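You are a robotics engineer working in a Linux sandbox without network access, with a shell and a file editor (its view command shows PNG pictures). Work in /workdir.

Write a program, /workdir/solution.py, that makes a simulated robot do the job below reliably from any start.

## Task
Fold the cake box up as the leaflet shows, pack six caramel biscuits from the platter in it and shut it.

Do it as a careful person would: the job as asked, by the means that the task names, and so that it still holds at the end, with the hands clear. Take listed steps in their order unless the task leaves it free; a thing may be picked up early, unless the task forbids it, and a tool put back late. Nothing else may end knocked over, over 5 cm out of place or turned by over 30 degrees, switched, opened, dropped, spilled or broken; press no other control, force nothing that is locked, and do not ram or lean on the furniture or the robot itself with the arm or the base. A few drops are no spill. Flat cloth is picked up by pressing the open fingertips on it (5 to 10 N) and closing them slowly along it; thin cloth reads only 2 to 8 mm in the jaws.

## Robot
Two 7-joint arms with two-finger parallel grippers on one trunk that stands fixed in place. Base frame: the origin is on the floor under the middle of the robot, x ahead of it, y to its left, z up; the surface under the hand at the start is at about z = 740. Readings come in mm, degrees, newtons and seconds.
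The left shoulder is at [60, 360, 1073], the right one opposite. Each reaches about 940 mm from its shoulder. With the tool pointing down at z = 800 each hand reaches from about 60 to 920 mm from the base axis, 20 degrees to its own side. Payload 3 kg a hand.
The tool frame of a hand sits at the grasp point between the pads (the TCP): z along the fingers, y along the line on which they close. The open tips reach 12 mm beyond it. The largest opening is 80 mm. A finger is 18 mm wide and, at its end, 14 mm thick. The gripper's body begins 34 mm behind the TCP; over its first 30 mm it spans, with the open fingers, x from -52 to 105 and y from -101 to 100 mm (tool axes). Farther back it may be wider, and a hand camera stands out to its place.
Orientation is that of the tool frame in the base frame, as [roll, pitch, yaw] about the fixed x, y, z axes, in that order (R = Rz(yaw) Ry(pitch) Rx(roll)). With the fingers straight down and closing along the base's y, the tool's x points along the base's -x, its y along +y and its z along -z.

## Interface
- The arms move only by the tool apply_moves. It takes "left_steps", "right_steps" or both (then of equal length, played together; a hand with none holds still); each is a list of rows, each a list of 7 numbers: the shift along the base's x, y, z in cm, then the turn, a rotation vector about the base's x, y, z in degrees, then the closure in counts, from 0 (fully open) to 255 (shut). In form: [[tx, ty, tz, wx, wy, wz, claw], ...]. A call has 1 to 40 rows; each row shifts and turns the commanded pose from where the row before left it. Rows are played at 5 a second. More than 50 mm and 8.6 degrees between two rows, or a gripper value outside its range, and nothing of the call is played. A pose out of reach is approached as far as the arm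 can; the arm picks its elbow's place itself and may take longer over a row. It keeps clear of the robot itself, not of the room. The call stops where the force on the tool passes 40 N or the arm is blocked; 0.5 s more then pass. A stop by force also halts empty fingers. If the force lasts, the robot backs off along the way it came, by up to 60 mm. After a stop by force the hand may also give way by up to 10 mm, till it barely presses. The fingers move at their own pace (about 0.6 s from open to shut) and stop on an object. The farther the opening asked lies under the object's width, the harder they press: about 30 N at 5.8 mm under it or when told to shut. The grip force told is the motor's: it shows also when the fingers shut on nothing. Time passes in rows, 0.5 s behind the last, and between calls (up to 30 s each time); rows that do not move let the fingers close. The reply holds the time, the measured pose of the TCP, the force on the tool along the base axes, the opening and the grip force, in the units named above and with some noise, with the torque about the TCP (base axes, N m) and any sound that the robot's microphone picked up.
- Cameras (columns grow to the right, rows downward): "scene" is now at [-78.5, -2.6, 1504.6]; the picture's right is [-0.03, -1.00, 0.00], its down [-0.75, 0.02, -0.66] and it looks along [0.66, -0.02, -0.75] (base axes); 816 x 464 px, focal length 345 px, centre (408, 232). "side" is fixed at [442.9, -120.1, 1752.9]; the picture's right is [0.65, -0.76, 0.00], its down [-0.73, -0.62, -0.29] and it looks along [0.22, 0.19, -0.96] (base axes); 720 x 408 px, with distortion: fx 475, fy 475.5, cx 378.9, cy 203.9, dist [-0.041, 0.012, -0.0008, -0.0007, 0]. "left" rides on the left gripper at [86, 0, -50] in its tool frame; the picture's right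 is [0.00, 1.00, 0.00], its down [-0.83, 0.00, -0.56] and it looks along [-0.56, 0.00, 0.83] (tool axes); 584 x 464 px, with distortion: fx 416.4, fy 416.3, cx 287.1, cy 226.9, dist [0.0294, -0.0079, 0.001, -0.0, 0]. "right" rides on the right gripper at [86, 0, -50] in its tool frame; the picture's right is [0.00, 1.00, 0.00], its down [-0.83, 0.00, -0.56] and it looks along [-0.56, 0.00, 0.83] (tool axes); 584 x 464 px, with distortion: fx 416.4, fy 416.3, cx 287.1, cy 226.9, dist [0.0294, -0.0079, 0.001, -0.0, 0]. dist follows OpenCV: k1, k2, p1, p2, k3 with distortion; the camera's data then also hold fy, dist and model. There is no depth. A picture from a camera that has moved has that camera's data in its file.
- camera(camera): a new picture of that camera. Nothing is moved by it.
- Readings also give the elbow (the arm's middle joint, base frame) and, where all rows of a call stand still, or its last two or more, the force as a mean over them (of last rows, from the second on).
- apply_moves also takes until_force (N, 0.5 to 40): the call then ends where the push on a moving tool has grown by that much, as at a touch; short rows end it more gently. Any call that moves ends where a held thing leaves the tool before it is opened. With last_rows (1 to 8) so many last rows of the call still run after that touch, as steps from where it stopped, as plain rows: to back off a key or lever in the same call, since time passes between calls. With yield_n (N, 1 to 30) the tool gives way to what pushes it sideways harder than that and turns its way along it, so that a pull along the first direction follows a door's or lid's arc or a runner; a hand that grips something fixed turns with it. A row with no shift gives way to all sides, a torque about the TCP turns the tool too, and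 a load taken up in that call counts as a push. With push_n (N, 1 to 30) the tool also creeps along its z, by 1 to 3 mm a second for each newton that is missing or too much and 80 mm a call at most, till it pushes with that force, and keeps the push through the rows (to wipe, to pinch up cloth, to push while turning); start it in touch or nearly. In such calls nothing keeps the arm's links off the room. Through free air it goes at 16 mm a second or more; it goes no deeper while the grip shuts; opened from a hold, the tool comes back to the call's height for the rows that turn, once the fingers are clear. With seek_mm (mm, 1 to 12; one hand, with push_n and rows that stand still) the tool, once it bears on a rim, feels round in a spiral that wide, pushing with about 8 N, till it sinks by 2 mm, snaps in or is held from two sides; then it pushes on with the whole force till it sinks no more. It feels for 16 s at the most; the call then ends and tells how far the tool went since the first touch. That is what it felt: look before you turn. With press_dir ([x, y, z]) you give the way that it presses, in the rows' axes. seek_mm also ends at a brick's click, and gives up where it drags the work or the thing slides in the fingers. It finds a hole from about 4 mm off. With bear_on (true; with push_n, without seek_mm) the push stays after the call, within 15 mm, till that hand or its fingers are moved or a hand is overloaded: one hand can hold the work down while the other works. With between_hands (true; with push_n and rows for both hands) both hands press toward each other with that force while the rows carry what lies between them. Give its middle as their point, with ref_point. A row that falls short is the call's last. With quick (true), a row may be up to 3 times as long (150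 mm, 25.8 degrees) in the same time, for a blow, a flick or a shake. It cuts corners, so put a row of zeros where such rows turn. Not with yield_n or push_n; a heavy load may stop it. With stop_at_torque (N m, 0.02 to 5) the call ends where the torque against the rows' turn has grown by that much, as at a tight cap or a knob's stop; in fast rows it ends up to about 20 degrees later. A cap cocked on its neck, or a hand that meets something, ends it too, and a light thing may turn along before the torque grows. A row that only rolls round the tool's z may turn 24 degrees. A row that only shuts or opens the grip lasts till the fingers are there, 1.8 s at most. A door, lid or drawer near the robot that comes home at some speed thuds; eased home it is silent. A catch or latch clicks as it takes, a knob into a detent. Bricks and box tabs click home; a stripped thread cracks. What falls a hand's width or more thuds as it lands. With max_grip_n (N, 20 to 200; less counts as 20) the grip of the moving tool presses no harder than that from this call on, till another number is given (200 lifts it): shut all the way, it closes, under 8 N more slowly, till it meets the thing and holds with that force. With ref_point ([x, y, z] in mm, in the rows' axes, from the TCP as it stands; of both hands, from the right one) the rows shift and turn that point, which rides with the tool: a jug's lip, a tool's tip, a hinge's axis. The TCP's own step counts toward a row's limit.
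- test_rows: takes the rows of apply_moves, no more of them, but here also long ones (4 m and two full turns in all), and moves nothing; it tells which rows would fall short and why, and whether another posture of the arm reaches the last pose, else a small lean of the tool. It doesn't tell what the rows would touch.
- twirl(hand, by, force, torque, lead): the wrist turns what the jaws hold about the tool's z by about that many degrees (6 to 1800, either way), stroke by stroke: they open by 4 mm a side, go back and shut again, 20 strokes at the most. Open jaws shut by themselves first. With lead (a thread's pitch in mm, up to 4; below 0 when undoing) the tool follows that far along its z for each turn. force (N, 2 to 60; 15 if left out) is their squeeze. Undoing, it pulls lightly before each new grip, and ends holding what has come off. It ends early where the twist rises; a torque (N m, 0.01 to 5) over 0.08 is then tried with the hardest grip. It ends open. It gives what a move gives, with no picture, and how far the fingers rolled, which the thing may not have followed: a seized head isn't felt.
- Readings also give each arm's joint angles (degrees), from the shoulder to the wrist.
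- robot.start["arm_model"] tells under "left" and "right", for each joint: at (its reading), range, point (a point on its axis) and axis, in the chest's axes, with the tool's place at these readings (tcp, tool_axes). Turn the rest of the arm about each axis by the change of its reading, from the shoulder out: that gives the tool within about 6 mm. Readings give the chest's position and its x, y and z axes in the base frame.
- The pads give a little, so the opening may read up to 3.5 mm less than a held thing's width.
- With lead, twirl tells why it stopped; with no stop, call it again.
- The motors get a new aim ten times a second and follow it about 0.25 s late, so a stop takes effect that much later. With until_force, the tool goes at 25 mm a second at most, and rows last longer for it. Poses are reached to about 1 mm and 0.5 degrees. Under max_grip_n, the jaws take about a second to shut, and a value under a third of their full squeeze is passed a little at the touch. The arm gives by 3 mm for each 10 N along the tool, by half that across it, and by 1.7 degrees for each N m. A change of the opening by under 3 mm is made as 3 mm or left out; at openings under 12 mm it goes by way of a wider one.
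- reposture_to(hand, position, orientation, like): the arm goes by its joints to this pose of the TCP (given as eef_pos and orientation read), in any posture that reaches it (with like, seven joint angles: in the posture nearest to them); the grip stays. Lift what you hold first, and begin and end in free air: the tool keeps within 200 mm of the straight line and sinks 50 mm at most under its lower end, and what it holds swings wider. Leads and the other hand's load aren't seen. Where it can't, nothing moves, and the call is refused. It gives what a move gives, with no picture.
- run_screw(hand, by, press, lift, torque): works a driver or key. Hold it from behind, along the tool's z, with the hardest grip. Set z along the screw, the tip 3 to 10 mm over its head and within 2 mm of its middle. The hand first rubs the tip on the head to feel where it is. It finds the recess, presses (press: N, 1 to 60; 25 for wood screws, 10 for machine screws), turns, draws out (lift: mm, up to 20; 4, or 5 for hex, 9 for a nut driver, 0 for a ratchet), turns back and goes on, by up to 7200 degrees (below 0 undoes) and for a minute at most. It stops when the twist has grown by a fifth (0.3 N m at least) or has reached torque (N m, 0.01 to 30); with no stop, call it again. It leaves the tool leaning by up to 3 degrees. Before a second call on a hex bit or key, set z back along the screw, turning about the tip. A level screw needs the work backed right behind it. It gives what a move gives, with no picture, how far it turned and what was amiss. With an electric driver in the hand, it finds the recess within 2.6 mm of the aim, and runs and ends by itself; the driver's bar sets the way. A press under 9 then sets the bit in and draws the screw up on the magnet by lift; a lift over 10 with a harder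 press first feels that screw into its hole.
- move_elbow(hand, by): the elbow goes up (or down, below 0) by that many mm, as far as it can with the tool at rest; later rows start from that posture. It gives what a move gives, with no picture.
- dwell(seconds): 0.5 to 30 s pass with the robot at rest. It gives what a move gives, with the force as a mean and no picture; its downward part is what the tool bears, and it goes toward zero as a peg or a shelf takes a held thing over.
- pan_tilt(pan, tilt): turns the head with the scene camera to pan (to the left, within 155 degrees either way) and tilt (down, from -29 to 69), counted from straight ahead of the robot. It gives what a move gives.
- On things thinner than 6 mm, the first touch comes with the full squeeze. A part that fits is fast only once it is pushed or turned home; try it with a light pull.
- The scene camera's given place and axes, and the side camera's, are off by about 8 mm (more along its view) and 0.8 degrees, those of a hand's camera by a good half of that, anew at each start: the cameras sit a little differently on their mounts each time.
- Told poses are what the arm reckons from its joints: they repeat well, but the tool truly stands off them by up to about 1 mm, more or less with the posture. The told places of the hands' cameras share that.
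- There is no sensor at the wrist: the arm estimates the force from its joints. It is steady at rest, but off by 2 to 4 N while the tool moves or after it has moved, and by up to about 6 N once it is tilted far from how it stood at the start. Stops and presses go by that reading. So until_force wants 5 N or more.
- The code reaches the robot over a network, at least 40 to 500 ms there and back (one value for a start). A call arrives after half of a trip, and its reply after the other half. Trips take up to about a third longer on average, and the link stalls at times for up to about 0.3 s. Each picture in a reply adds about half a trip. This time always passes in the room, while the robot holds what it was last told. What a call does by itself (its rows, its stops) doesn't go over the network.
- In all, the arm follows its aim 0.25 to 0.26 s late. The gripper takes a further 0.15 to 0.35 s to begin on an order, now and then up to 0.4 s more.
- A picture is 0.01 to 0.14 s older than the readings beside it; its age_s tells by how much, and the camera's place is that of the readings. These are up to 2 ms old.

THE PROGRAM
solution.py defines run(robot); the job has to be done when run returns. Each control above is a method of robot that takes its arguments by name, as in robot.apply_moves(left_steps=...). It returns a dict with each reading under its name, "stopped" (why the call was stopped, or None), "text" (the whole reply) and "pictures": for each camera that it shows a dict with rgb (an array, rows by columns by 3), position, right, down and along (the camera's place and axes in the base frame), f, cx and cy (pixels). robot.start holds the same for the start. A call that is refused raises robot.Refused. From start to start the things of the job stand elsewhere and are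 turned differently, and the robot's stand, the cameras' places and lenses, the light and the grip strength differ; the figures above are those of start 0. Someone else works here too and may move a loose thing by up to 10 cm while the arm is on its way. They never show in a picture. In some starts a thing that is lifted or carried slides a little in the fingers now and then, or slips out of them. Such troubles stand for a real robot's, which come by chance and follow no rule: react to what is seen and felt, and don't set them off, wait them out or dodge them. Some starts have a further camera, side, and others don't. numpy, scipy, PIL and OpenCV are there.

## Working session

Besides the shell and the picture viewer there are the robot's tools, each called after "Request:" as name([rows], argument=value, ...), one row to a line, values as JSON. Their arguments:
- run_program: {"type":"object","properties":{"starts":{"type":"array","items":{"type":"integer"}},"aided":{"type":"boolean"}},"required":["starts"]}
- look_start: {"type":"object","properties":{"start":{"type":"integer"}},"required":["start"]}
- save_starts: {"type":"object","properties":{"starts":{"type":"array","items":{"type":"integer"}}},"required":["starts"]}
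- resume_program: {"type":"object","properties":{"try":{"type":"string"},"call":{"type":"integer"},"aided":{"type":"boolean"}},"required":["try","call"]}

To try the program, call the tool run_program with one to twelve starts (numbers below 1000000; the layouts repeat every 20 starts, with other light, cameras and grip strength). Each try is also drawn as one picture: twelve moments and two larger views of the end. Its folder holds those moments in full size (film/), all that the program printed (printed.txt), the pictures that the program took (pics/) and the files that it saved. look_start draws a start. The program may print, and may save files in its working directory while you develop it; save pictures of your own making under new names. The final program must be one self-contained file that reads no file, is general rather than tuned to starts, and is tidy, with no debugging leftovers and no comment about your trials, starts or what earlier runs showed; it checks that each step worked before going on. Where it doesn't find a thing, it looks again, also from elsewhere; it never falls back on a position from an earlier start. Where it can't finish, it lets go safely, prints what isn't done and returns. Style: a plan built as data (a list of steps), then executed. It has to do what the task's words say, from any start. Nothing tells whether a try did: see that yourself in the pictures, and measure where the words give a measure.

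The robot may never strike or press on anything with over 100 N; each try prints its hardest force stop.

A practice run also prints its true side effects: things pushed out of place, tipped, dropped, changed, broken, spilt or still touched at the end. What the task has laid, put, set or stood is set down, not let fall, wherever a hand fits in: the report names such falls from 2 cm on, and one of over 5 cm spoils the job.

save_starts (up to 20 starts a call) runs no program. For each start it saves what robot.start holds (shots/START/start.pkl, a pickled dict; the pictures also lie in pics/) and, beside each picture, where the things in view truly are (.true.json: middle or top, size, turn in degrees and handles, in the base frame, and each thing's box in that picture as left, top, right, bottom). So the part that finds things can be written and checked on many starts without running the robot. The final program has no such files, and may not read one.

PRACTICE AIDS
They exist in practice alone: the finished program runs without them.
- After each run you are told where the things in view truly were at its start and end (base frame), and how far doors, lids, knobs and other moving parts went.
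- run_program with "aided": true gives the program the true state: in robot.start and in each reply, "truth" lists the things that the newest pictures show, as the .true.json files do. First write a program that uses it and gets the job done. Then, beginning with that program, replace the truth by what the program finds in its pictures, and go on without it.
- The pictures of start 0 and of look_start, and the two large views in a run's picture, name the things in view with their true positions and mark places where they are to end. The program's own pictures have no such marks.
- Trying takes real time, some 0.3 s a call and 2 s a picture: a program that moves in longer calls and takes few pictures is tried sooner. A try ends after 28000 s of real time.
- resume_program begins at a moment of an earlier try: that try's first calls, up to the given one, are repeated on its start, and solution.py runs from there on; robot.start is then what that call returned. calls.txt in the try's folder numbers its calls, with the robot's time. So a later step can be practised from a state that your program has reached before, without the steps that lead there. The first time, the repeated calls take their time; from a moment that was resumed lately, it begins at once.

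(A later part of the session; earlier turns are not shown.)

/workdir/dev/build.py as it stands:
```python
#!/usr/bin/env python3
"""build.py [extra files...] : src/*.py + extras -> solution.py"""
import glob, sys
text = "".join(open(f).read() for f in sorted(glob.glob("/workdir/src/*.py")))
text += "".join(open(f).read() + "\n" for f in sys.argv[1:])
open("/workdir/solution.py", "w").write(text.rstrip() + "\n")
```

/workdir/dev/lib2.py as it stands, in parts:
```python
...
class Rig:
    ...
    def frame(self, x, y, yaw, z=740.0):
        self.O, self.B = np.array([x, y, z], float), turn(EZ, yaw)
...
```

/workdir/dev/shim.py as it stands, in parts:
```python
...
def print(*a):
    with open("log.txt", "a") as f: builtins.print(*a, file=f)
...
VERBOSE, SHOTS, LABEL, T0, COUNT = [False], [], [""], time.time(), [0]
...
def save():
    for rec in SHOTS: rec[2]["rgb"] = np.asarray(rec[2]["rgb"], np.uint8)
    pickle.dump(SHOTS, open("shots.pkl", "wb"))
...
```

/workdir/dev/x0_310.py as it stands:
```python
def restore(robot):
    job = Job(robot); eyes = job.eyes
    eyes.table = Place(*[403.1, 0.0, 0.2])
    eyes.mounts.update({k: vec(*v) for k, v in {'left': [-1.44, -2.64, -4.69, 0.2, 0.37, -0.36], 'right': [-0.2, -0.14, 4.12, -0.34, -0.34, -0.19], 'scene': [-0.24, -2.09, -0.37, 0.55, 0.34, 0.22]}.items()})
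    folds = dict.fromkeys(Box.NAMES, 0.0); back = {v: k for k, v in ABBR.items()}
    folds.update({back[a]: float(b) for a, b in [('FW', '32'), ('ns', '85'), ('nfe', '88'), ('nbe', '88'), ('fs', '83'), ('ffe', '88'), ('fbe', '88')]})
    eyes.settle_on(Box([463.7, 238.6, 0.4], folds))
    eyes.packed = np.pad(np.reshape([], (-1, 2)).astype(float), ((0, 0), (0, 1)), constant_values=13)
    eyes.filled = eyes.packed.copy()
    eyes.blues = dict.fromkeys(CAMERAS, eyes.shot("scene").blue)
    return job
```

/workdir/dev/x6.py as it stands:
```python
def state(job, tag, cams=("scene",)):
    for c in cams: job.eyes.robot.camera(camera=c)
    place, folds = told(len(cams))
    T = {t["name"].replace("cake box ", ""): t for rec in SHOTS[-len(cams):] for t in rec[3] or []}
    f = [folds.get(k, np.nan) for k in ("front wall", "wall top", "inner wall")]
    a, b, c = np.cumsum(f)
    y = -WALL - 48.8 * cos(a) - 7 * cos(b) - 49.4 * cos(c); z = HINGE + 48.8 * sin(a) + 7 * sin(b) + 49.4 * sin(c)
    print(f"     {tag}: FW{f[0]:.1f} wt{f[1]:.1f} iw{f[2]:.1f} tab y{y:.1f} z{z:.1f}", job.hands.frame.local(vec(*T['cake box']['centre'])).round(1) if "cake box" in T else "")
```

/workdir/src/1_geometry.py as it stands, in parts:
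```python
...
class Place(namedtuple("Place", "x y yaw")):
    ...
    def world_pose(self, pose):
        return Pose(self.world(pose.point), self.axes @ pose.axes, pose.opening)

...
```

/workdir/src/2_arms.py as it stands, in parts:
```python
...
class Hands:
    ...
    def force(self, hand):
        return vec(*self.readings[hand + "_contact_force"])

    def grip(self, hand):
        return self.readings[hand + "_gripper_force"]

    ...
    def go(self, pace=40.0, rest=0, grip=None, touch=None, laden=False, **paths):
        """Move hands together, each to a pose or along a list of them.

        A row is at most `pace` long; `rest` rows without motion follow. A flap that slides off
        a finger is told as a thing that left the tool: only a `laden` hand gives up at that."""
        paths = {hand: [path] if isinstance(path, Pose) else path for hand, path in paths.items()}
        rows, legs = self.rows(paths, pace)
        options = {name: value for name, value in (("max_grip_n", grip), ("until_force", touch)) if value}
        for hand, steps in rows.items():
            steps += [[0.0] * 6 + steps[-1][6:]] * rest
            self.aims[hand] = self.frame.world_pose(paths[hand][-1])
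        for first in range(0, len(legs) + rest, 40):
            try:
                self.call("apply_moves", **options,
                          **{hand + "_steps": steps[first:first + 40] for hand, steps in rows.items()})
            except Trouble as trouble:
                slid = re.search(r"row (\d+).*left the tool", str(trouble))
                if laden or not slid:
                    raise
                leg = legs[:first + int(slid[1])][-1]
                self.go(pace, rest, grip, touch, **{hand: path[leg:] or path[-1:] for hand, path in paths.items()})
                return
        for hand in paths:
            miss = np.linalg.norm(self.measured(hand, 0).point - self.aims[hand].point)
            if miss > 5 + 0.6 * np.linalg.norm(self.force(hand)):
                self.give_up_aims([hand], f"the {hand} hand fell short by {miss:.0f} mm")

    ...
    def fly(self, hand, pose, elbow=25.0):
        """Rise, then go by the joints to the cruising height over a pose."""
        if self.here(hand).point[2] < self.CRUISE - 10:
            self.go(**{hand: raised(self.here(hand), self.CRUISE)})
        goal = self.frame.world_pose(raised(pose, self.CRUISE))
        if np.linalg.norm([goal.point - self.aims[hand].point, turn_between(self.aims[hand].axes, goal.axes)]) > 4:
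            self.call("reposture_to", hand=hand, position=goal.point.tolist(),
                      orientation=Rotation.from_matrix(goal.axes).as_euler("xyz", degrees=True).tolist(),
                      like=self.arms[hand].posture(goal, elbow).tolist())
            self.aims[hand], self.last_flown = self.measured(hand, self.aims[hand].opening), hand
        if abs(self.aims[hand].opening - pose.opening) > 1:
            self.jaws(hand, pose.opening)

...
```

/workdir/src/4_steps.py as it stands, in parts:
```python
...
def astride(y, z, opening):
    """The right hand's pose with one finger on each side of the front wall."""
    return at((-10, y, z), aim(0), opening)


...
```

Request:
resume_program(try="098_start310", call=329, aided=true)

```text
start 310: the program ran to its end; ended at 698 s after 24 calls; force stops 0; side effects: cake box right side is still touched; cake box roll is still touched; picture: runs/101_start310/film.png
truly, at the start (base frame, mm): cake box middle [550.0, 149.0, 741.0], turned -21.0 degrees; caramel biscuit middle [594.0, -170.0, 758.0], turned -7.0 degrees; cake box inside top [550.0, 151.0, 743.0], turned -21.0 degrees; caramel biscuit middle [676.0, -241.0, 758.0], turned 113.0 degrees; caramel biscuit middle [598.0, -245.0, 758.0], turned 33.0 degrees; caramel biscuit middle [520.0, -250.0, 758.0], turned -47.0 degrees; caramel biscuit middle [672.0, -165.0, 758.0], turned 73.0 degrees; caramel biscuit middle [516.0, -174.0, 758.0], turned -87.0 degrees; cake box right side middle [656.0, 109.0, 741.0], turned to 0.0 degrees (shut 90.0, open 0.0); platter middle [596.0, -207.0, 744.0], turned -87.0 degrees; cake box front wall middle [507.0, 38.0, 741.0], turned to -0.0 degrees (shut 90.0, open 0.0); cake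 box right front ear middle [613.0, -4.0, 741.0], turned to -0.0 degrees (shut 90.0, open 0.0); cake box wall top middle [497.0, 12.0, 741.0], turned to -0.0 degrees (shut 90.0, open 0.0); cake box back wall middle [592.0, 261.0, 741.0], turned to -0.0 degrees (shut 90.0, open 0.0); cake box right back ear middle [698.0, 220.0, 741.0], turned to 0.0 degrees (shut 90.0, open 0.0); cake box left side middle [443.0, 190.0, 741.0], turned to 0.0 degrees (shut 90.0, open 0.0)
truly, at the end (base frame, mm): cake box middle [464.0, 238.0, 741.0], turned 1.0 degrees; caramel biscuit middle [594.0, -170.0, 758.0], turned -7.0 degrees; cake box inside top [464.0, 240.0, 743.0], turned 1.0 degrees; caramel biscuit middle [676.0, -241.0, 758.0], turned 113.0 degrees; caramel biscuit middle [598.0, -245.0, 758.0], turned 33.0 degrees; caramel biscuit middle [520.0, -250.0, 758.0], turned -47.0 degrees; caramel biscuit middle [672.0, -165.0, 758.0], turned 73.0 degrees; caramel biscuit middle [516.0, -174.0, 758.0], turned -87.0 degrees; cake box front wall middle [466.0, 143.0, 766.0], turned to 89.6 degrees (shut 90.0, open 0.0); cake box inner wall middle [466.0, 151.0, 769.0], turned to 106.7 degrees (shut 90.0, open 0.0); cake box wall top middle [466.0, 146.0, 792.0], turned to 70.6 degrees (shut 90.0, open 0.0); cake box right back ear middle [525.0, 332.0, 766.0], turned to 85.5 degrees (shut 90.0, open 0.0); cake box left front ear middle [405.0, 146.0, 767.0], turned to 89.6 degrees (shut 90.0, open 0.0); cake box right side middle [554.0, 239.0, 766.0], turned to 90.2 degrees (shut 90.0, open 0.0); cake box back wall middle [463.0, 357.0, 742.0], turned to -0.0 degrees (shut 90.0, open 0.0); cake box left side middle [374.0, 237.0, 766.0], turned to 88.3 degrees (shut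 90.0, open 0.0)
truly, parts that move: cake box right side turns from 90 (shut) to 0 (open) degrees: 0 at the start, 0 to 138 on the way, 90.2 at the end; cake box front wall turns from 90 (shut) to 0 (open) degrees: -0 at the start, -0 to 90.8 on the way, 89.6 at the end; cake box right front ear turns from 90 (shut) to 0 (open) degrees: -0 at the start, -7.3 to 149.9 on the way, 89.6 at the end; cake box wall top turns from 90 (shut) to 0 (open) degrees: -0 at the start, -0.2 to 97.6 on the way, 70.6 at the end; cake box back wall turns from 90 (shut) to 0 (open) degrees: -0 at the start, -0.2 to 13.9 on the way, -0 at the end; cake box right back ear turns from 90 (shut) to 0 (open) degrees: 0 at the start, -7.2 to 145.1 on the way, 85.5 at the end; cake box left side turns from 90 (shut) to 0 (open) degrees: 0 at the start, 0 to 139.2 on the way, 88.3 at the end; cake box inner wall turns from 90 (shut) to 0 (open) degrees: 0 at the start, 0 to 108.9 on the way, 106.7 at the end
```

```bash
cd /workdir; dev/LL 150
```

```text
/workdir/runs/101_start310
 start: FW90.5 wt97.6 iw53.0 tab y-63.4 z6.1 [ 0.3 -1.6 1. ]
 c4 [682] apply R[ -9.1 -92.1 8.4] F[-2. -0. 3.] w8.8 g34.3 
 pinch: FW90.0 wt71.3 iw108.8 tab y-88.1 z3.1 [ 0.3 -0.6 1. ]
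 c7 [686] dwell 
 waited: FW90.0 wt71.6 iw108.6 tab y-88.1 z3.1 [ 0.3 -0.6 2. ]
 c10 [688] apply R[ -9. -92. 8.3] F[-5. -4. 11.] w8.8 g34.0 
 down 5: FW90.0 wt71.7 iw108.5 tab y-88.1 z3.1 [ 0.3 -0.6 1. ]
 c13 [690] apply R[ -9. -91.9 8.3] F[-6. -7. 16.] w8.8 g34.0 
 down 2: FW90.1 wt71.8 iw108.4 tab y-88.1 z3.1 [ 1.3 -0.6 1. ]
 c16 [692] apply R[ -8.7 -90.4 8. ] F[-5. -4. 16.] w12.9 g0.0 
 open: FW90.5 wt69.2 iw108.4 tab y-86.0 z3.4 [ 1.3 -0.6 1. ]
 c19 [695] apply R[ -8.7 -91.5 7.7] F[-2. 3. 14.] w12.9 g0.1 
 out: FW89.7 wt70.3 iw107.1 tab y-85.8 z3.4 [ 0.3 -0.6 1. ]
 c22 [697] apply R[ -8.6 -91.7 7.6] F[-3. 7. 20.] w12.9 g0.0 
 down: FW89.6 wt70.6 iw106.7 tab y-85.7 z3.3 [ 0.3 -0.6 1. ]
```

```bash
cd /workdir; cat > dev/x7.py <<'E'
def run(robot):
  try:
    job = restore(robot); hands, eyes = job.hands, job.eyes
    hands.aims["right"] = hands.frame.world_pose(astride(-85, 9, 36))
    VERBOSE[0] = True
    C = ("scene", "left")
    def step(tag, **k):
        try: hands.go(**k)
        except Trouble as t: print("      !!", str(t)[:60])
        state(job, tag, C)
    for w in (11, 10, 9, 8):
        step(f"pinch {w}", pace=5, rest=3, right=[astride(-90.5, 11, w + 4), astride(-90.5, 11, w)])
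        if hands.grip("right") > 8: break
    for z in (7, 4, 2, 0, -2, -4, -6):
        step(f"down {z}", pace=2, rest=2, right=astride(-90.5, z, w))
        if hands.clicks >= 2 or hands.force("right")[2] > 32: break
  except Exception: print(traceback.format_exc())
  finally: save()
E
python3 dev/build.py dev/shim.py dev/x0_310.py dev/x6.py dev/x7.py
```

```text
(no output)
```

Request:
resume_program(try="098_start310", call=329, aided=true)

```text
start 310: the program ran to its end; ended at 698 s after 25 calls; force stops 0; side effects: cake box front is still touched; cake box inner is still touched; cake box right side is still touched; cake box roll is still touched; picture: runs/102_start310/film.png
truly, at the start (base frame, mm): cake box middle [550.0, 149.0, 741.0], turned -21.0 degrees; caramel biscuit middle [594.0, -170.0, 758.0], turned -7.0 degrees; cake box inside top [550.0, 151.0, 743.0], turned -21.0 degrees; caramel biscuit middle [676.0, -241.0, 758.0], turned 113.0 degrees; caramel biscuit middle [598.0, -245.0, 758.0], turned 33.0 degrees; caramel biscuit middle [520.0, -250.0, 758.0], turned -47.0 degrees; caramel biscuit middle [672.0, -165.0, 758.0], turned 73.0 degrees; caramel biscuit middle [516.0, -174.0, 758.0], turned -87.0 degrees; cake box right side middle [656.0, 109.0, 741.0], turned to 0.0 degrees (shut 90.0, open 0.0); platter middle [596.0, -207.0, 744.0], turned -87.0 degrees; cake box front wall middle [507.0, 38.0, 741.0], turned to -0.0 degrees (shut 90.0, open 0.0); cake box right front ear middle [613.0, -4.0, 741.0], turned to -0.0 degrees (shut 90.0, open 0.0); cake box wall top middle [497.0, 12.0, 741.0], turned to -0.0 degrees (shut 90.0, open 0.0); cake box back wall middle [592.0, 261.0, 741.0], turned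 to -0.0 degrees (shut 90.0, open 0.0); cake box right back ear middle [698.0, 220.0, 741.0], turned to 0.0 degrees (shut 90.0, open 0.0); cake box left side middle [443.0, 190.0, 741.0], turned to 0.0 degrees (shut 90.0, open 0.0)
truly, at the end (base frame, mm): cake box middle [465.0, 238.0, 741.0], turned 1.0 degrees; caramel biscuit middle [594.0, -170.0, 758.0], turned -7.0 degrees; cake box inside top [465.0, 240.0, 743.0], turned 1.0 degrees; caramel biscuit middle [676.0, -241.0, 758.0], turned 113.0 degrees; caramel biscuit middle [598.0, -245.0, 758.0], turned 33.0 degrees; caramel biscuit middle [520.0, -250.0, 758.0], turned -47.0 degrees; caramel biscuit middle [672.0, -165.0, 758.0], turned 73.0 degrees; caramel biscuit middle [516.0, -174.0, 758.0], turned -87.0 degrees; cake box front wall middle [466.0, 143.0, 766.0], turned to 89.7 degrees (shut 90.0, open 0.0); cake box inner wall middle [466.0, 151.0, 769.0], turned to 106.1 degrees (shut 90.0, open 0.0); cake box wall top middle [466.0, 147.0, 792.0], turned to 70.1 degrees (shut 90.0, open 0.0); cake box right back ear middle [525.0, 332.0, 766.0], turned to 85.6 degrees (shut 90.0, open 0.0); cake box left front ear middle [405.0, 146.0, 767.0], turned to 90.0 degrees (shut 90.0, open 0.0); cake box right side middle [554.0, 239.0, 766.0], turned to 90.6 degrees (shut 90.0, open 0.0); cake box back wall middle [463.0, 357.0, 742.0], turned to -0.0 degrees (shut 90.0, open 0.0); cake box left side middle [375.0, 237.0, 766.0], turned to 88.2 degrees (shut 90.0, open 0.0)
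truly, parts that move: cake box right side turns from 90 (shut) to 0 (open) degrees: 0 at the start, 0 to 90.6 on the way, 90.6 at the end; cake box front wall turns from 90 (shut) to 0 (open) degrees: -0 at the start, -0 to 90.5 on the way, 89.7 at the end; cake box right front ear turns from 90 (shut) to 0 (open) degrees: -0 at the start, -0 to -0 on the way, -0 at the end; cake box wall top turns from 90 (shut) to 0 (open) degrees: -0 at the start, -0 to 97.6 on the way, 70.1 at the end; cake box back wall turns from 90 (shut) to 0 (open) degrees: -0 at the start, -0 to 0.1 on the way, -0 at the end; cake box right back ear turns from 90 (shut) to 0 (open) degrees: 0 at the start, 0 to 85.6 on the way, 85.6 at the end; cake box left side turns from 90 (shut) to 0 (open) degrees: 0 at the start, 0 to 90.4 on the way, 88.2 at the end; cake box inner wall turns from 90 (shut) to 0 (open) degrees: 52.8 at the start, 52.8 to 106.2 on the way, 106.1 at the end
```

```bash
cd /workdir; dev/LL 150
```

```text
/workdir/runs/102_start310
 c2 [683] apply R[ -9.1 -90.8 10.4] F[-1. -2. 3.] w13.3 g14.6 
 pinch 11: FW90.5 wt69.3 iw104.7 tab y-82.9 z3.5 [ 0.3 -1.6 2. ]
 c5 [685] apply R[ -9.1 -90.9 10.2] F[-4. -5. 12.] w12.6 g13.3 
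 down 7: FW90.5 wt68.8 iw105.8 tab y-83.4 z3.6 [ 0.3 -1.6 1. ]
 c8 [688] apply R[ -8.7 -90.9 9.1] F[-4. -7. 15.] w12.6 g10.2 
 down 4: FW90.5 wt68.8 iw106.2 tab y-83.8 z3.5 [ 0.3 -1.6 1. ]
 c11 [690] apply R[ -8.6 -91.1 8.2] F[-3. -7. 17.] w12.2 g8.2 
 down 2: FW89.7 wt69.8 iw106.2 tab y-84.6 z3.5 [ 1.3 -0.6 1. ]
 c14 [692] apply R[ -8.4 -91. 8.1] F[ -4. -10. 21.] w12.2 g9.1 
 down 0: FW89.8 wt69.9 iw106.2 tab y-84.7 z3.5 [ 1.3 -0.6 1. ]
 c17 [694] apply R[ -8.2 -90.8 8. ] F[ -6. -12. 26.] w12.2 g9.2 
 down -2: FW89.8 wt69.9 iw106.2 tab y-84.7 z3.5 [ 1.3 -0.6 1. ]
 c20 [696] apply R[ -8.1 -90.7 7.9] F[ -6. -11. 29.] w12.2 g9.1 
 down -4: FW89.8 wt69.9 iw106.2 tab y-84.7 z3.5 [ 1.3 -0.6 1. ]
 c23 [698] apply R[ -7.7 -90.5 7.8] F[ -7. -13. 34.] w12.2 g8.9 
 down -6: FW89.7 wt70.1 iw106.1 tab y-84.8 z3.4 [ 1.3 -0.6 1. ]
```

```bash
cd /workdir; cat > dev/x7.py <<'E'
def run(robot):
  try:
    job = restore(robot); hands, eyes = job.hands, job.eyes
    hands.aims["right"] = hands.frame.world_pose(astride(-85, 9, 36))
    VERBOSE[0] = True
    C = ("scene", "left")
    def step(tag, **k):
        try: hands.go(**k)
        except Trouble as t: print("      !!", str(t)[:60])
        state(job, tag, C)
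    step("pinch", pace=5, rest=3, right=astride(-90.5, 11, 0))
    for w in (8,):
        step(f"pinch {w}", pace=5, rest=3, right=[astride(-90.5, 11, w)])
    for z in (7, 4, 2, 0, -2, -4, -6):
        step(f"down {z}", pace=2, rest=2, right=astride(-90.5, z, w))
        if hands.clicks >= 2 or hands.force("right")[2] > 32: break
  except Exception: print(traceback.format_exc())
  finally: save()
E
python3 dev/build.py dev/shim.py dev/x0_310.py dev/x6.py dev/x7.py
```

```text
(no output)
```

Request:
resume_program(try="098_start310", call=329, aided=true)

```text
start 310: the program ran to its end; ended at 689 s after 13 calls; force stops 0; side effects: cake box front is still touched; cake box inner is still touched; cake box right side is still touched; picture: runs/103_start310/film.png
truly, at the start (base frame, mm): cake box middle [550.0, 149.0, 741.0], turned -21.0 degrees; caramel biscuit middle [594.0, -170.0, 758.0], turned -7.0 degrees; cake box inside top [550.0, 151.0, 743.0], turned -21.0 degrees; caramel biscuit middle [676.0, -241.0, 758.0], turned 113.0 degrees; caramel biscuit middle [598.0, -245.0, 758.0], turned 33.0 degrees; caramel biscuit middle [520.0, -250.0, 758.0], turned -47.0 degrees; caramel biscuit middle [672.0, -165.0, 758.0], turned 73.0 degrees; caramel biscuit middle [516.0, -174.0, 758.0], turned -87.0 degrees; cake box right side middle [656.0, 109.0, 741.0], turned to 0.0 degrees (shut 90.0, open 0.0); platter middle [596.0, -207.0, 744.0], turned -87.0 degrees; cake box front wall middle [507.0, 38.0, 741.0], turned to -0.0 degrees (shut 90.0, open 0.0); cake box right front ear middle [613.0, -4.0, 741.0], turned to -0.0 degrees (shut 90.0, open 0.0); cake box wall top middle [497.0, 12.0, 741.0], turned to -0.0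 degrees (shut 90.0, open 0.0); cake box back wall middle [592.0, 261.0, 741.0], turned to -0.0 degrees (shut 90.0, open 0.0); cake box right back ear middle [698.0, 220.0, 741.0], turned to 0.0 degrees (shut 90.0, open 0.0); cake box left side middle [443.0, 190.0, 741.0], turned to 0.0 degrees (shut 90.0, open 0.0)
truly, at the end (base frame, mm): cake box middle [465.0, 238.0, 741.0], turned 1.0 degrees; caramel biscuit middle [594.0, -170.0, 758.0], turned -7.0 degrees; cake box inside top [465.0, 240.0, 743.0], turned 1.0 degrees; caramel biscuit middle [676.0, -241.0, 758.0], turned 113.0 degrees; caramel biscuit middle [598.0, -245.0, 758.0], turned 33.0 degrees; caramel biscuit middle [520.0, -250.0, 758.0], turned -47.0 degrees; caramel biscuit middle [672.0, -165.0, 758.0], turned 73.0 degrees; caramel biscuit middle [516.0, -174.0, 758.0], turned -87.0 degrees; cake box front wall middle [465.0, 144.0, 766.0], turned to 90.0 degrees (shut 90.0, open 0.0); cake box inner wall middle [465.0, 150.0, 767.0], turned to 99.9 degrees (shut 90.0, open 0.0); cake box wall top middle [465.0, 147.0, 791.0], turned to 80.6 degrees (shut 90.0, open 0.0); cake box right back ear middle [526.0, 332.0, 766.0], turned to 85.5 degrees (shut 90.0, open 0.0); cake box left front ear middle [405.0, 146.0, 767.0], turned to 89.6 degrees (shut 90.0, open 0.0); cake box right side middle [554.0, 239.0, 766.0], turned to 90.3 degrees (shut 90.0, open 0.0); cake box back wall middle [463.0, 358.0, 741.0], turned to 0.0 degrees (shut 90.0, open 0.0); cake box left side middle [375.0, 238.0, 766.0], turned to 88.8 degrees (shut 90.0, open 0.0)
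truly, parts that move: cake box right side turns from 90 (shut) to 0 (open) degrees: 0 at the start, 0 to 90.3 on the way, 90.3 at the end; cake box front wall turns from 90 (shut) to 0 (open) degrees: -0 at the start, -0 to 90.5 on the way, 90 at the end; cake box right front ear turns from 90 (shut) to 0 (open) degrees: -0 at the start, -0 to -0 on the way, -0 at the end; cake box wall top turns from 90 (shut) to 0 (open) degrees: -0 at the start, -0 to 97.6 on the way, 80.6 at the end; cake box back wall turns from 90 (shut) to 0 (open) degrees: -0 at the start, -0 to -0 on the way, 0 at the end; cake box right back ear turns from 90 (shut) to 0 (open) degrees: 0 at the start, 0 to 85.6 on the way, 85.5 at the end; cake box left side turns from 90 (shut) to 0 (open) degrees: 0 at the start, 0 to 90.4 on the way, 88.8 at the end; cake box inner wall turns from 90 (shut) to 0 (open) degrees: 52.8 at the start, 52.8 to 108.8 on the way, 99.9 at the end
```

```bash
cd /workdir; dev/LL 150
```

```text
/workdir/runs/103_start310
 c2 [682] apply R[ -8.9 -92.3 10.3] F[-3. -2. 4.] w8.8 g34.0 
 pinch: FW90.0 wt71.4 iw108.8 tab y-88.1 z3.1 [ 1.3 -0.6 1. ]
 c5 [684] apply R[ -9. -92.1 10.2] F[-3. -2. 4.] w9.2 g8.2 
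 pinch 8: FW90.1 wt71.7 iw108.4 tab y-88.0 z3.1 [ 1.3 -0.6 1. ]
 c8 [686] apply R[ -9.2 -91.8 9.8] F[-3. -2. 11.] w9.2 g8.1 
 down 7: FW90.0 wt76.9 iw103.5 tab y-88.1 z2.5 [ 1.3 -0.6 1. ]
 c11 [688] apply R[ -8.3 -91.7 7.4] F[-3. -3. 12.] w9.5 g8.2 ['heard: click, click']
 down 4: FW90.0 wt80.6 iw99.9 tab y-88.1 z2.0 [ 1.3 -0.6 1. ]
```

```bash
cd /workdir; for s in 306 308 309 310 311 318; do echo "#### $s"; awk '/^== loosen/{f=1} /^== crease the near/{f=0} f' runs/098_start$s/log.txt | tail -13 | head -6 | cut -c1-130;  awk '/^== crease the far/{f=1} /^== stand the far/{f=0} f' runs/098_start$s/log.txt | grep -v repos | sed -n 4,11p | cut -c1-130; done
```

```text
#### 306
 v c70 [120] apply R[-164.2  -64.7  156.8] F[-1. -1. -1.] w0.0 
 v c73 [122] apply L[106.1  60.2  15.4] F[-1.  1. -1.] w0.0 R[-165.2  -65.3  -21.8] F[-2. -2. -2.] w0.0 
 v c74 [125] apply L[105.6  60.1   5.9] F[-4.  2. 13.] w0.0 R[-130.3  -66.2  -21.6] F[-1. -1. -3.] w0.0 
 v c75 [130] apply R[-22.4 -65.7 176.1] F[-4. -4. -5.] w0.0 
 v c76 [134] apply L[106.4  60.3  22.2] F[-1.  0. -1.] w0.0 R[-129.3  -66.3  -21.9] F[-2. -2.  0.] w0.0 
 v c77 [135] apply L[105.9  60.8  81.9] F[-1.  0. -1.] w0.0 R[-163.9  -66.2  -21.4] F[-2. -2. -2.] w0.0 
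 v c131 [219] apply L[165.   39.    6.8] F[-1. -0. -1.] w0.0 R[ -0.5 -40.4  14.7] F[-2. -1. -1.] w0.0 
 v c132 [221] apply R[ -0.5 -41.2   5.1] F[-1.  0.  9.] w0.0 
 v c133 [222] apply R[ -0.7 -41.1   4.8] F[-0. -2. 15.] w0.0 
 v c134 [223] apply L[140.1  39.7   7.2] F[-1.  0. -0.] w0.0 
 v c135 [227] apply L[106.6  39.3  35.5] F[ 4. -1. -3.] w0.0 
 v c136 [229] apply L[144.5  39.2  11.6] F[-2. -1.  0.] w0.0 
 v c137 [230] apply L[144.7  39.4  71.6] F[-1.  0. -0.] w0.0 R[ -2.5 -42.9  87.2] F[-1.  1. -3.] w0.0 
 v c138 [231] apply R[ -2.5 -43.2 153. ] F[-2.  0. -4.] w0.0 
#### 308
 v c51 [88] apply R[-164.6  -64.9  156.5] F[3. 4. 2.] w0.0 
 v c54 [90] apply L[105.9  60.3  14.5] F[ 0.  1. -0.] w0.0 R[-164.1  -65.6  -21.2] F[2. 4. 2.] w0.0 
 v c55 [92] apply L[104.8  60.2   5.7] F[-3.  2. 14.] w0.0 R[-129.5  -65.1  -21.2] F[1. 5. 1.] w0.0 
 v c56 [98] apply R[-21.9 -64.9 176.6] F[ 1.  4. -0.] w0.0 
 v c57 [102] apply L[105.4  60.2  22.1] F[-1. -1.  1.] w0.0 R[-129.5  -65.1  -22.3] F[1. 4. 1.] w0.0 
 v c58 [103] apply L[105.4  60.4  82.7] F[ 0.  1. -1.] w0.0 R[-164.   -64.8  -21.2] F[3. 4. 2.] w0.0 
 v c112 [190] apply L[163.6  41.3   6.2] F[-1.  1. -0.] w0.0 R[  1.  -39.9  15.1] F[-1.  0. -1.] w0.0 
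 v c113 [192] apply R[ -0.2 -40.9   4.8] F[-1. -1.  9.] w0.0 
 v c114 [193] apply R[ -0.4 -40.7   4.3] F[-2. -1. 14.] w0.0 
 v c115 [194] apply R[ -0.4 -40.7   4.2] F[-0. -1. 16.] w0.0 
 v c116 [195] apply L[139.3  40.7   6.8] F[-0.  1. -0.] w0.0 
 v c117 [199] apply L[106.2  40.8  35.8] F[ 3. -1. -3.] w0.0 
 v c118 [201] apply L[144.5  40.4  12.1] F[-0. -1. -1.] w0.0 
 v c119 [202] apply L[144.   40.7  72. ] F[-0. -0. -2.] w0.0 R[ -1.6 -42.7  85.3] F[ 0.  2. -1.] w0.0 
#### 309
 v c51 [91] apply R[-164.6  -65.   156.6] F[ 0.  0. -1.] w0.0 
 v c54 [94] apply L[105.1  59.4  15.7] F[0. 1. 0.] w0.0 R[-164.   -65.3  -20.8] F[-0.  1.  0.] w0.0 
 v c55 [96] apply L[104.8  59.9   6.6] F[-5.  3. 16.] w0.0 R[-129.4  -65.2  -21.2] F[-0.  1. -0.] w0.0 
 v c56 [102] apply R[-22.2 -65.4 176.4] F[-3.  1. -2.] w0.0 
 v c57 [106] apply L[104.7  60.6  22.3] F[-1. -0. -0.] w0.0 R[-129.4  -65.3  -21.4] F[-1.  1.  1.] w0.0 
 v c58 [107] apply L[105.   60.1  82. ] F[-1.  4. -1.] w0.0 R[-163.7  -65.7  -22. ] F[1. 1. 0.] w0.0 
 v c129 [225] apply L[163.5  39.2   7.2] F[-0.  1.  2.] w0.0 R[  0.1 -40.6  14.6] F[-1. -1.  1.] w0.0 
 v c130 [226] apply R[ -0.4 -40.8   5. ] F[-0. -0. 11.] w0.0 
 v c131 [227] apply R[ -0.4 -40.8   4.5] F[-1. -0. 15.] w0.0 
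 v c132 [228] apply R[ -0.2 -40.7   4.2] F[-0. -1. 18.] w0.0 
 v c133 [230] apply L[137.8  40.1   7.5] F[ 1. -0.  0.] w0.0 
 v c134 [233] apply L[106.   39.9  34.7] F[ 3.  0. -1.] w0.0 
 v c135 [236] apply L[143.5  40.1  11.2] F[-0.  0. -1.] w0.0 
 v c136 [237] apply L[144.7  39.4  71.6] F[1. 0. 1.] w0.0 R[ -2.  -43.8  83.5] F[-0. -0.  0.] w0.0 
#### 310
 v c69 [125] apply R[-164.4  -64.9  156.4] F[1. 3. 5.] w0.0 
 v c72 [128] apply L[105.9  60.3  14.4] F[ 0. -0.  2.] w0.0 R[-165.4  -65.9  -20.7] F[-1.  4.  4.] w0.0 
 v c73 [130] apply L[105.4  60.4   5.5] F[-4.  2. 18.] w0.0 R[-130.1  -65.   -20.5] F[-2.  3.  5.] w0.0 
 v c74 [136] apply R[-22.5 -65.1 176.5] F[-3.  4.  4.] w0.0 
 v c75 [140] apply L[105.7  60.4  21.3] F[-1.  1.  1.] w0.0 R[-130.1  -65.4  -20.8] F[-0.  3.  5.] w0.0 
 v c76 [141] apply L[105.6  61.1  81.6] F[-1. -0.  0.] w0.0 R[-164.1  -65.1  -20.5] F[1. 3. 4.] w0.0 
 v c130 [234] apply L[163.   40.3   7.2] F[-1. -0.  2.] w0.0 R[  0.2 -39.6  14.6] F[1. 2. 3.] w0.0 
 v c131 [236] apply R[ -1.  -40.3   5.1] F[-2. -0. 11.] w0.0 
 v c132 [237] apply R[ -1.2 -40.    4.6] F[-1.  1. 16.] w0.0 
 v c133 [238] apply R[ -1.2 -40.    4.2] F[-2. -0. 20.] w0.0 
 v c134 [240] apply L[138.9  40.7   7.4] F[ 1. -1.  2.] w0.0 
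 v c135 [244] apply L[106.6  40.5  36.8] F[ 4.  1. -0.] w0.0 
 v c136 [246] apply L[144.2  41.   11.8] F[-1.  1.  2.] w0.0 
 v c137 [247] apply L[144.3  40.8  71.6] F[-1. -1.  3.] w0.0 R[ -2.4 -42.9  83.4] F[-1.  2. -0.] w0.0 
#### 311
 v c51 [86] apply R[-164.6  -64.5  156.9] F[ 2. -2. -0.] w0.0 
 v c54 [88] apply L[105.6  59.8  15.2] F[1. 1. 1.] w0.0 R[-164.4  -65.5  -21.2] F[2. 1. 0.] w0.0 
 v c55 [90] apply L[104.4  59.9   6.7] F[-4.  5. 20.] w0.0 R[-130.   -65.3  -21.4] F[-1. -0.  1.] w0.0 
 v c56 [95] apply R[-21.5 -65.7 176.6] F[-4. -1. -2.] w0.0 
 v c57 [99] apply L[104.4  59.9  21.9] F[ 3. -1.  1.] w0.0 R[-129.1  -65.4  -21.5] F[-0. -1.  2.] w0.0 
 v c58 [100] apply L[105.1  60.2  82.3] F[2. 3. 2.] w0.0 R[-164.   -65.1  -21.3] F[2. 1. 0.] w0.0 
 v c112 [184] apply L[161.2  39.3   7.1] F[2. 2. 2.] w0.0 R[ -0.3 -40.8  14.9] F[ 1. -0.  2.] w0.0 
 v c113 [186] apply R[ -0.5 -41.3   4.7] F[ 0. -1. 12.] w0.0 
 v c114 [187] apply R[ -0.7 -41.    4.1] F[-2. -3. 17.] w0.0 
 v c115 [188] apply R[ -0.7 -41.1   3.9] F[-0. -0. 19.] w0.0 
 v c116 [189] apply L[136.7  40.2   7.6] F[1. 4. 2.] w0.0 
 v c117 [192] apply L[106.  40.  36.] F[7. 1. 0.] w0.0 
 v c118 [195] apply L[145.3  39.5  12.6] F[-1.  2.  1.] w0.0 
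 v c119 [196] apply L[144.7  39.5  71.6] F[ 2.  1. -1.] w0.0 R[ -2.4 -43.8  84.6] F[-1.  0.  1.] w0.0 
#### 318
 v c51 [106] apply R[-164.7  -65.3  156.8] F[-0. -0. -2.] w0.0 
 v c54 [110] apply L[105.4  60.2  14.7] F[ 1. -0.  1.] w0.0 R[-165.1  -64.4  -21.7] F[ 0.  1. -1.] w0.0 
 v c55 [112] apply L[104.5  60.2   5.5] F[-1.  2. 18.] w0.0 R[-129.8  -64.8  -21.4] F[-2.  1. -2.] w0.0 
 v c56 [118] apply R[-21.7 -64.6 176.8] F[-3.  1. -3.] w0.0 
 v c57 [122] apply L[106.   60.3  21.5] F[2. 1. 1.] w0.0 R[-129.3  -64.5  -21.6] F[-1.  2. -1.] w0.0 
 v c58 [124] apply L[104.6  60.1  81.2] F[3. 0. 1.] w0.0 R[-164.6  -64.4  -21.4] F[ 0. -1. -0.] w0.0 
 v c113 [230] apply L[163.3  39.8   7. ] F[ 2.  1. -0.] w0.0 R[ -0.2 -39.8  14.9] F[0. 1. 0.] w0.0 
 v c114 [231] apply R[ -1.2 -40.1   4.8] F[-1. -3. 11.] w0.0 
 v c115 [233] apply R[ -1.1 -40.2   4.3] F[ 0.  0. 15.] w0.0 
 v c116 [234] apply R[ -1.2 -40.3   4.3] F[-0. -0. 17.] w0.0 
 v c117 [236] apply L[139.3  39.4   7.4] F[ 4.  3. -0.] w0.0 
 v c118 [239] apply L[106.4  39.9  36.4] F[ 8.  2. -1.] w0.0 
 v c119 [242] apply L[144.1  40.3  11.5] F[2. 2. 0.] w0.0 
 v c120 [244] apply L[144.3  39.9  72.1] F[ 1.  1. -1.] w0.0 R[ -2.6 -42.4  86.1] F[-0. -1.  1.] w0.0 
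```

```bash
cd /workdir; f(){ awk -v a=$2 -v b=$3 '$1>=a&&$1<=b{printf "%s:%s(%.1f) ", $1,$4,$2-p} {p=$2}' runs/$1/calls.txt | sed 's/apply_moves/mv/g; s/reposture_to/rep/g; s/camera/cam/g'; echo; }; echo 306; f 097_start306 12 100; echo; f 098_start306 12 80; echo; echo 309;  f 097_start309 95 160; echo; f 098_start309 100 140; echo 311;  f 097_start311 85 150; echo; f 098_start311 85 125
```

```text
306
12:rep(2.6) 13:mv(2.2) 14:rep(1.7) 15:mv(2.3) 16:cam(0.1) 17:cam(0.1) 18:mv(1.6) 19:mv(1.3) 20:mv(5.3) 21:mv(2.8) 22:mv(2.8) 23:rep(4.1) 24:mv(2.2) 25:rep(2.9) 26:mv(2.0) 27:rep(3.1) 28:rep(3.7) 29:cam(0.1) 30:cam(0.1) 31:rep(3.0) 32:mv(1.9) 33:rep(1.7) 34:mv(2.0) 35:cam(0.0) 36:cam(0.1) 37:mv(1.6) 38:mv(1.4) 39:mv(6.6) 40:mv(1.3) 41:mv(1.0) 42:rep(1.0) 43:mv(2.2) 44:mv(1.0) 45:rep(2.6) 46:mv(2.0) 47:cam(0.0) 48:cam(0.2) 49:rep(3.1) 50:mv(2.2) 51:rep(1.0) 52:mv(2.2) 53:cam(0.0) 54:cam(0.2) 55:mv(1.5) 56:mv(1.4) 57:mv(1.8) 58:mv(1.1) 59:mv(1.0) 60:rep(1.0) 61:mv(2.0) 62:mv(0.9) 63:rep(2.9) 64:mv(1.9) 65:cam(0.1) 66:cam(0.1) 67:rep(3.5) 68:mv(2.2) 69:rep(2.0) 70:mv(2.1) 71:cam(0.1) 72:cam(0.1) 73:mv(2.0) 74:mv(1.9) 75:mv(5.6) 76:mv(4.0) 77:mv(1.0) 78:mv(1.5) 79:rep(2.0) 80:mv(2.0) 81:mv(0.9) 82:rep(3.2) 83:mv(2.0) 84:cam(0.0) 85:cam(0.2) 86:rep(3.4) 87:mv(2.2) 88:rep(1.0) 89:mv(2.0) 90:cam(0.1) 91:cam(0.1) 92:mv(1.7) 93:mv(1.4) 94:mv(1.8) 95:mv(2.0) 96:mv(0.9) 97:rep(1.1) 98:mv(1.9) 99:mv(1.2) 100:rep(2.9) 

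12:rep(2.6) 13:mv(2.0) 14:rep(1.7) 15:mv(2.3) 16:cam(0.1) 17:cam(0.1) 18:mv(1.5) 19:mv(1.4) 20:mv(8.6) 21:mv(2.2) 22:mv(1.4) 23:mv(1.0) 24:rep(1.2) 25:mv(2.0) 26:mv(1.2) 27:rep(2.8) 28:mv(2.2) 29:cam(0.1) 30:cam(0.1) 31:rep(3.0) 32:mv(2.2) 33:rep(1.0) 34:mv(2.2) 35:cam(0.0) 36:cam(0.1) 37:mv(1.6) 38:mv(1.3) 39:mv(3.0) 40:mv(1.9) 41:mv(1.0) 42:rep(1.0) 43:mv(2.0) 44:mv(1.0) 45:rep(3.4) 46:mv(2.0) 47:cam(0.1) 48:cam(0.1) 49:rep(3.0) 50:mv(2.4) 51:rep(1.1) 52:mv(1.9) 53:cam(0.1) 54:cam(0.1) 55:mv(1.5) 56:mv(1.4) 57:mv(1.8) 58:mv(1.9) 59:mv(1.0) 60:rep(1.0) 61:mv(2.0) 62:mv(1.1) 63:rep(3.6) 64:mv(2.1) 65:cam(0.1) 66:cam(0.1) 67:rep(3.5) 68:mv(2.1) 69:rep(2.0) 70:mv(2.2) 71:cam(0.1) 72:cam(0.1) 73:mv(1.7) 74:mv(2.2) 75:mv(5.6) 76:mv(3.9) 77:mv(1.0) 78:mv(1.6) 79:rep(2.0) 80:mv(2.1) 

309
95:mv(4.4) 96:mv(2.5) 97:mv(1.3) 98:mv(1.1) 99:rep(2.6) 100:mv(2.3) 101:mv(1.2) 102:rep(2.2) 103:mv(2.0) 104:cam(0.2) 105:cam(0.3) 106:rep(4.8) 107:mv(2.5) 108:rep(2.9) 109:mv(2.7) 110:cam(0.2) 111:cam(0.3) 112:mv(2.0) 113:mv(2.9) 114:mv(2.7) 115:rep(5.3) 116:mv(2.1) 117:rep(4.5) 118:mv(2.7) 119:rep(2.8) 120:rep(4.7) 121:cam(0.2) 122:cam(0.3) 123:rep(4.6) 124:mv(2.3) 125:rep(3.0) 126:mv(2.4) 127:cam(0.2) 128:cam(0.3) 129:mv(1.8) 130:mv(1.7) 131:mv(1.2) 132:mv(1.1) 133:mv(1.5) 134:mv(3.5) 135:mv(2.5) 136:mv(1.4) 137:mv(1.1) 138:rep(2.9) 139:mv(2.1) 140:mv(1.3) 141:rep(3.9) 142:mv(2.3) 143:cam(0.2) 144:cam(0.3) 145:rep(4.6) 146:mv(2.4) 147:rep(3.1) 148:mv(2.2) 149:cam(0.2) 150:cam(0.3) 151:mv(1.7) 152:mv(1.7) 153:mv(1.1) 154:mv(1.1) 155:mv(1.5) 156:mv(5.6) 157:dwell(20.7) 158:mv(2.5) 159:mv(1.3) 160:mv(1.2) 

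100:mv(2.1) 101:cam(0.2) 102:cam(0.3) 103:rep(2.4) 104:mv(2.3) 105:rep(2.5) 106:mv(2.7) 107:cam(0.2) 108:cam(0.3) 109:mv(2.0) 110:mv(1.7) 111:mv(1.5) 112:mv(4.5) 113:mv(2.4) 114:mv(1.3) 115:mv(1.1) 116:rep(2.6) 117:mv(2.0) 118:mv(1.5) 119:rep(2.1) 120:mv(2.1) 121:cam(0.2) 122:cam(0.3) 123:rep(4.7) 124:mv(2.2) 125:rep(2.9) 126:mv(2.5) 127:cam(0.2) 128:cam(0.3) 129:mv(1.9) 130:mv(1.6) 131:mv(1.1) 132:mv(1.1) 133:mv(1.5) 134:mv(3.4) 135:mv(2.5) 136:mv(1.3) 137:mv(1.1) 138:rep(2.9) 139:mv(2.1) 140:mv(1.3) 
311
85:rep(3.2) 86:mv(2.0) 87:rep(1.0) 88:mv(2.1) 89:cam(0.1) 90:cam(0.1) 91:mv(1.7) 92:mv(1.4) 93:mv(1.8) 94:mv(1.1) 95:mv(1.0) 96:rep(0.9) 97:mv(2.0) 98:mv(1.1) 99:rep(2.9) 100:mv(1.9) 101:cam(0.1) 102:cam(0.1) 103:rep(2.2) 104:mv(2.2) 105:rep(2.4) 106:mv(2.2) 107:cam(0.0) 108:cam(0.1) 109:mv(1.8) 110:mv(1.6) 111:mv(0.9) 112:mv(1.4) 113:mv(4.3) 114:mv(2.4) 115:mv(1.2) 116:mv(0.9) 117:rep(2.5) 118:mv(2.1) 119:mv(1.2) 120:rep(2.0) 121:mv(2.0) 122:cam(0.0) 123:cam(0.1) 124:rep(4.6) 125:mv(2.3) 126:rep(2.8) 127:mv(2.3) 128:cam(0.0) 129:cam(0.1) 130:mv(1.9) 131:mv(2.7) 132:mv(2.8) 133:rep(5.2) 134:mv(2.1) 135:rep(4.5) 136:mv(2.3) 137:rep(2.7) 138:rep(4.6) 139:cam(0.1) 140:cam(0.1) 141:rep(4.5) 142:mv(2.1) 143:rep(2.8) 144:mv(2.3) 145:cam(0.1) 146:cam(0.1) 147:mv(1.6) 148:mv(1.5) 149:mv(1.2) 150:mv(0.9) 

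85:rep(2.4) 86:mv(2.2) 87:rep(2.4) 88:mv(2.3) 89:cam(0.1) 90:cam(0.1) 91:mv(1.8) 92:mv(1.6) 93:mv(0.9) 94:mv(1.4) 95:mv(4.3) 96:mv(2.4) 97:mv(1.2) 98:mv(1.0) 99:rep(2.5) 100:mv(2.2) 101:mv(1.1) 102:rep(2.1) 103:mv(2.0) 104:cam(0.0) 105:cam(0.1) 106:rep(4.4) 107:mv(2.1) 108:rep(2.9) 109:mv(2.1) 110:cam(0.1) 111:cam(0.1) 112:mv(1.6) 113:mv(1.6) 114:mv(1.0) 115:mv(0.9) 116:mv(1.4) 117:mv(3.2) 118:mv(2.3) 119:mv(1.2) 120:mv(0.9) 121:rep(2.8) 122:mv(2.0) 123:mv(1.2) 124:rep(3.8) 125:mv(1.9) 
```

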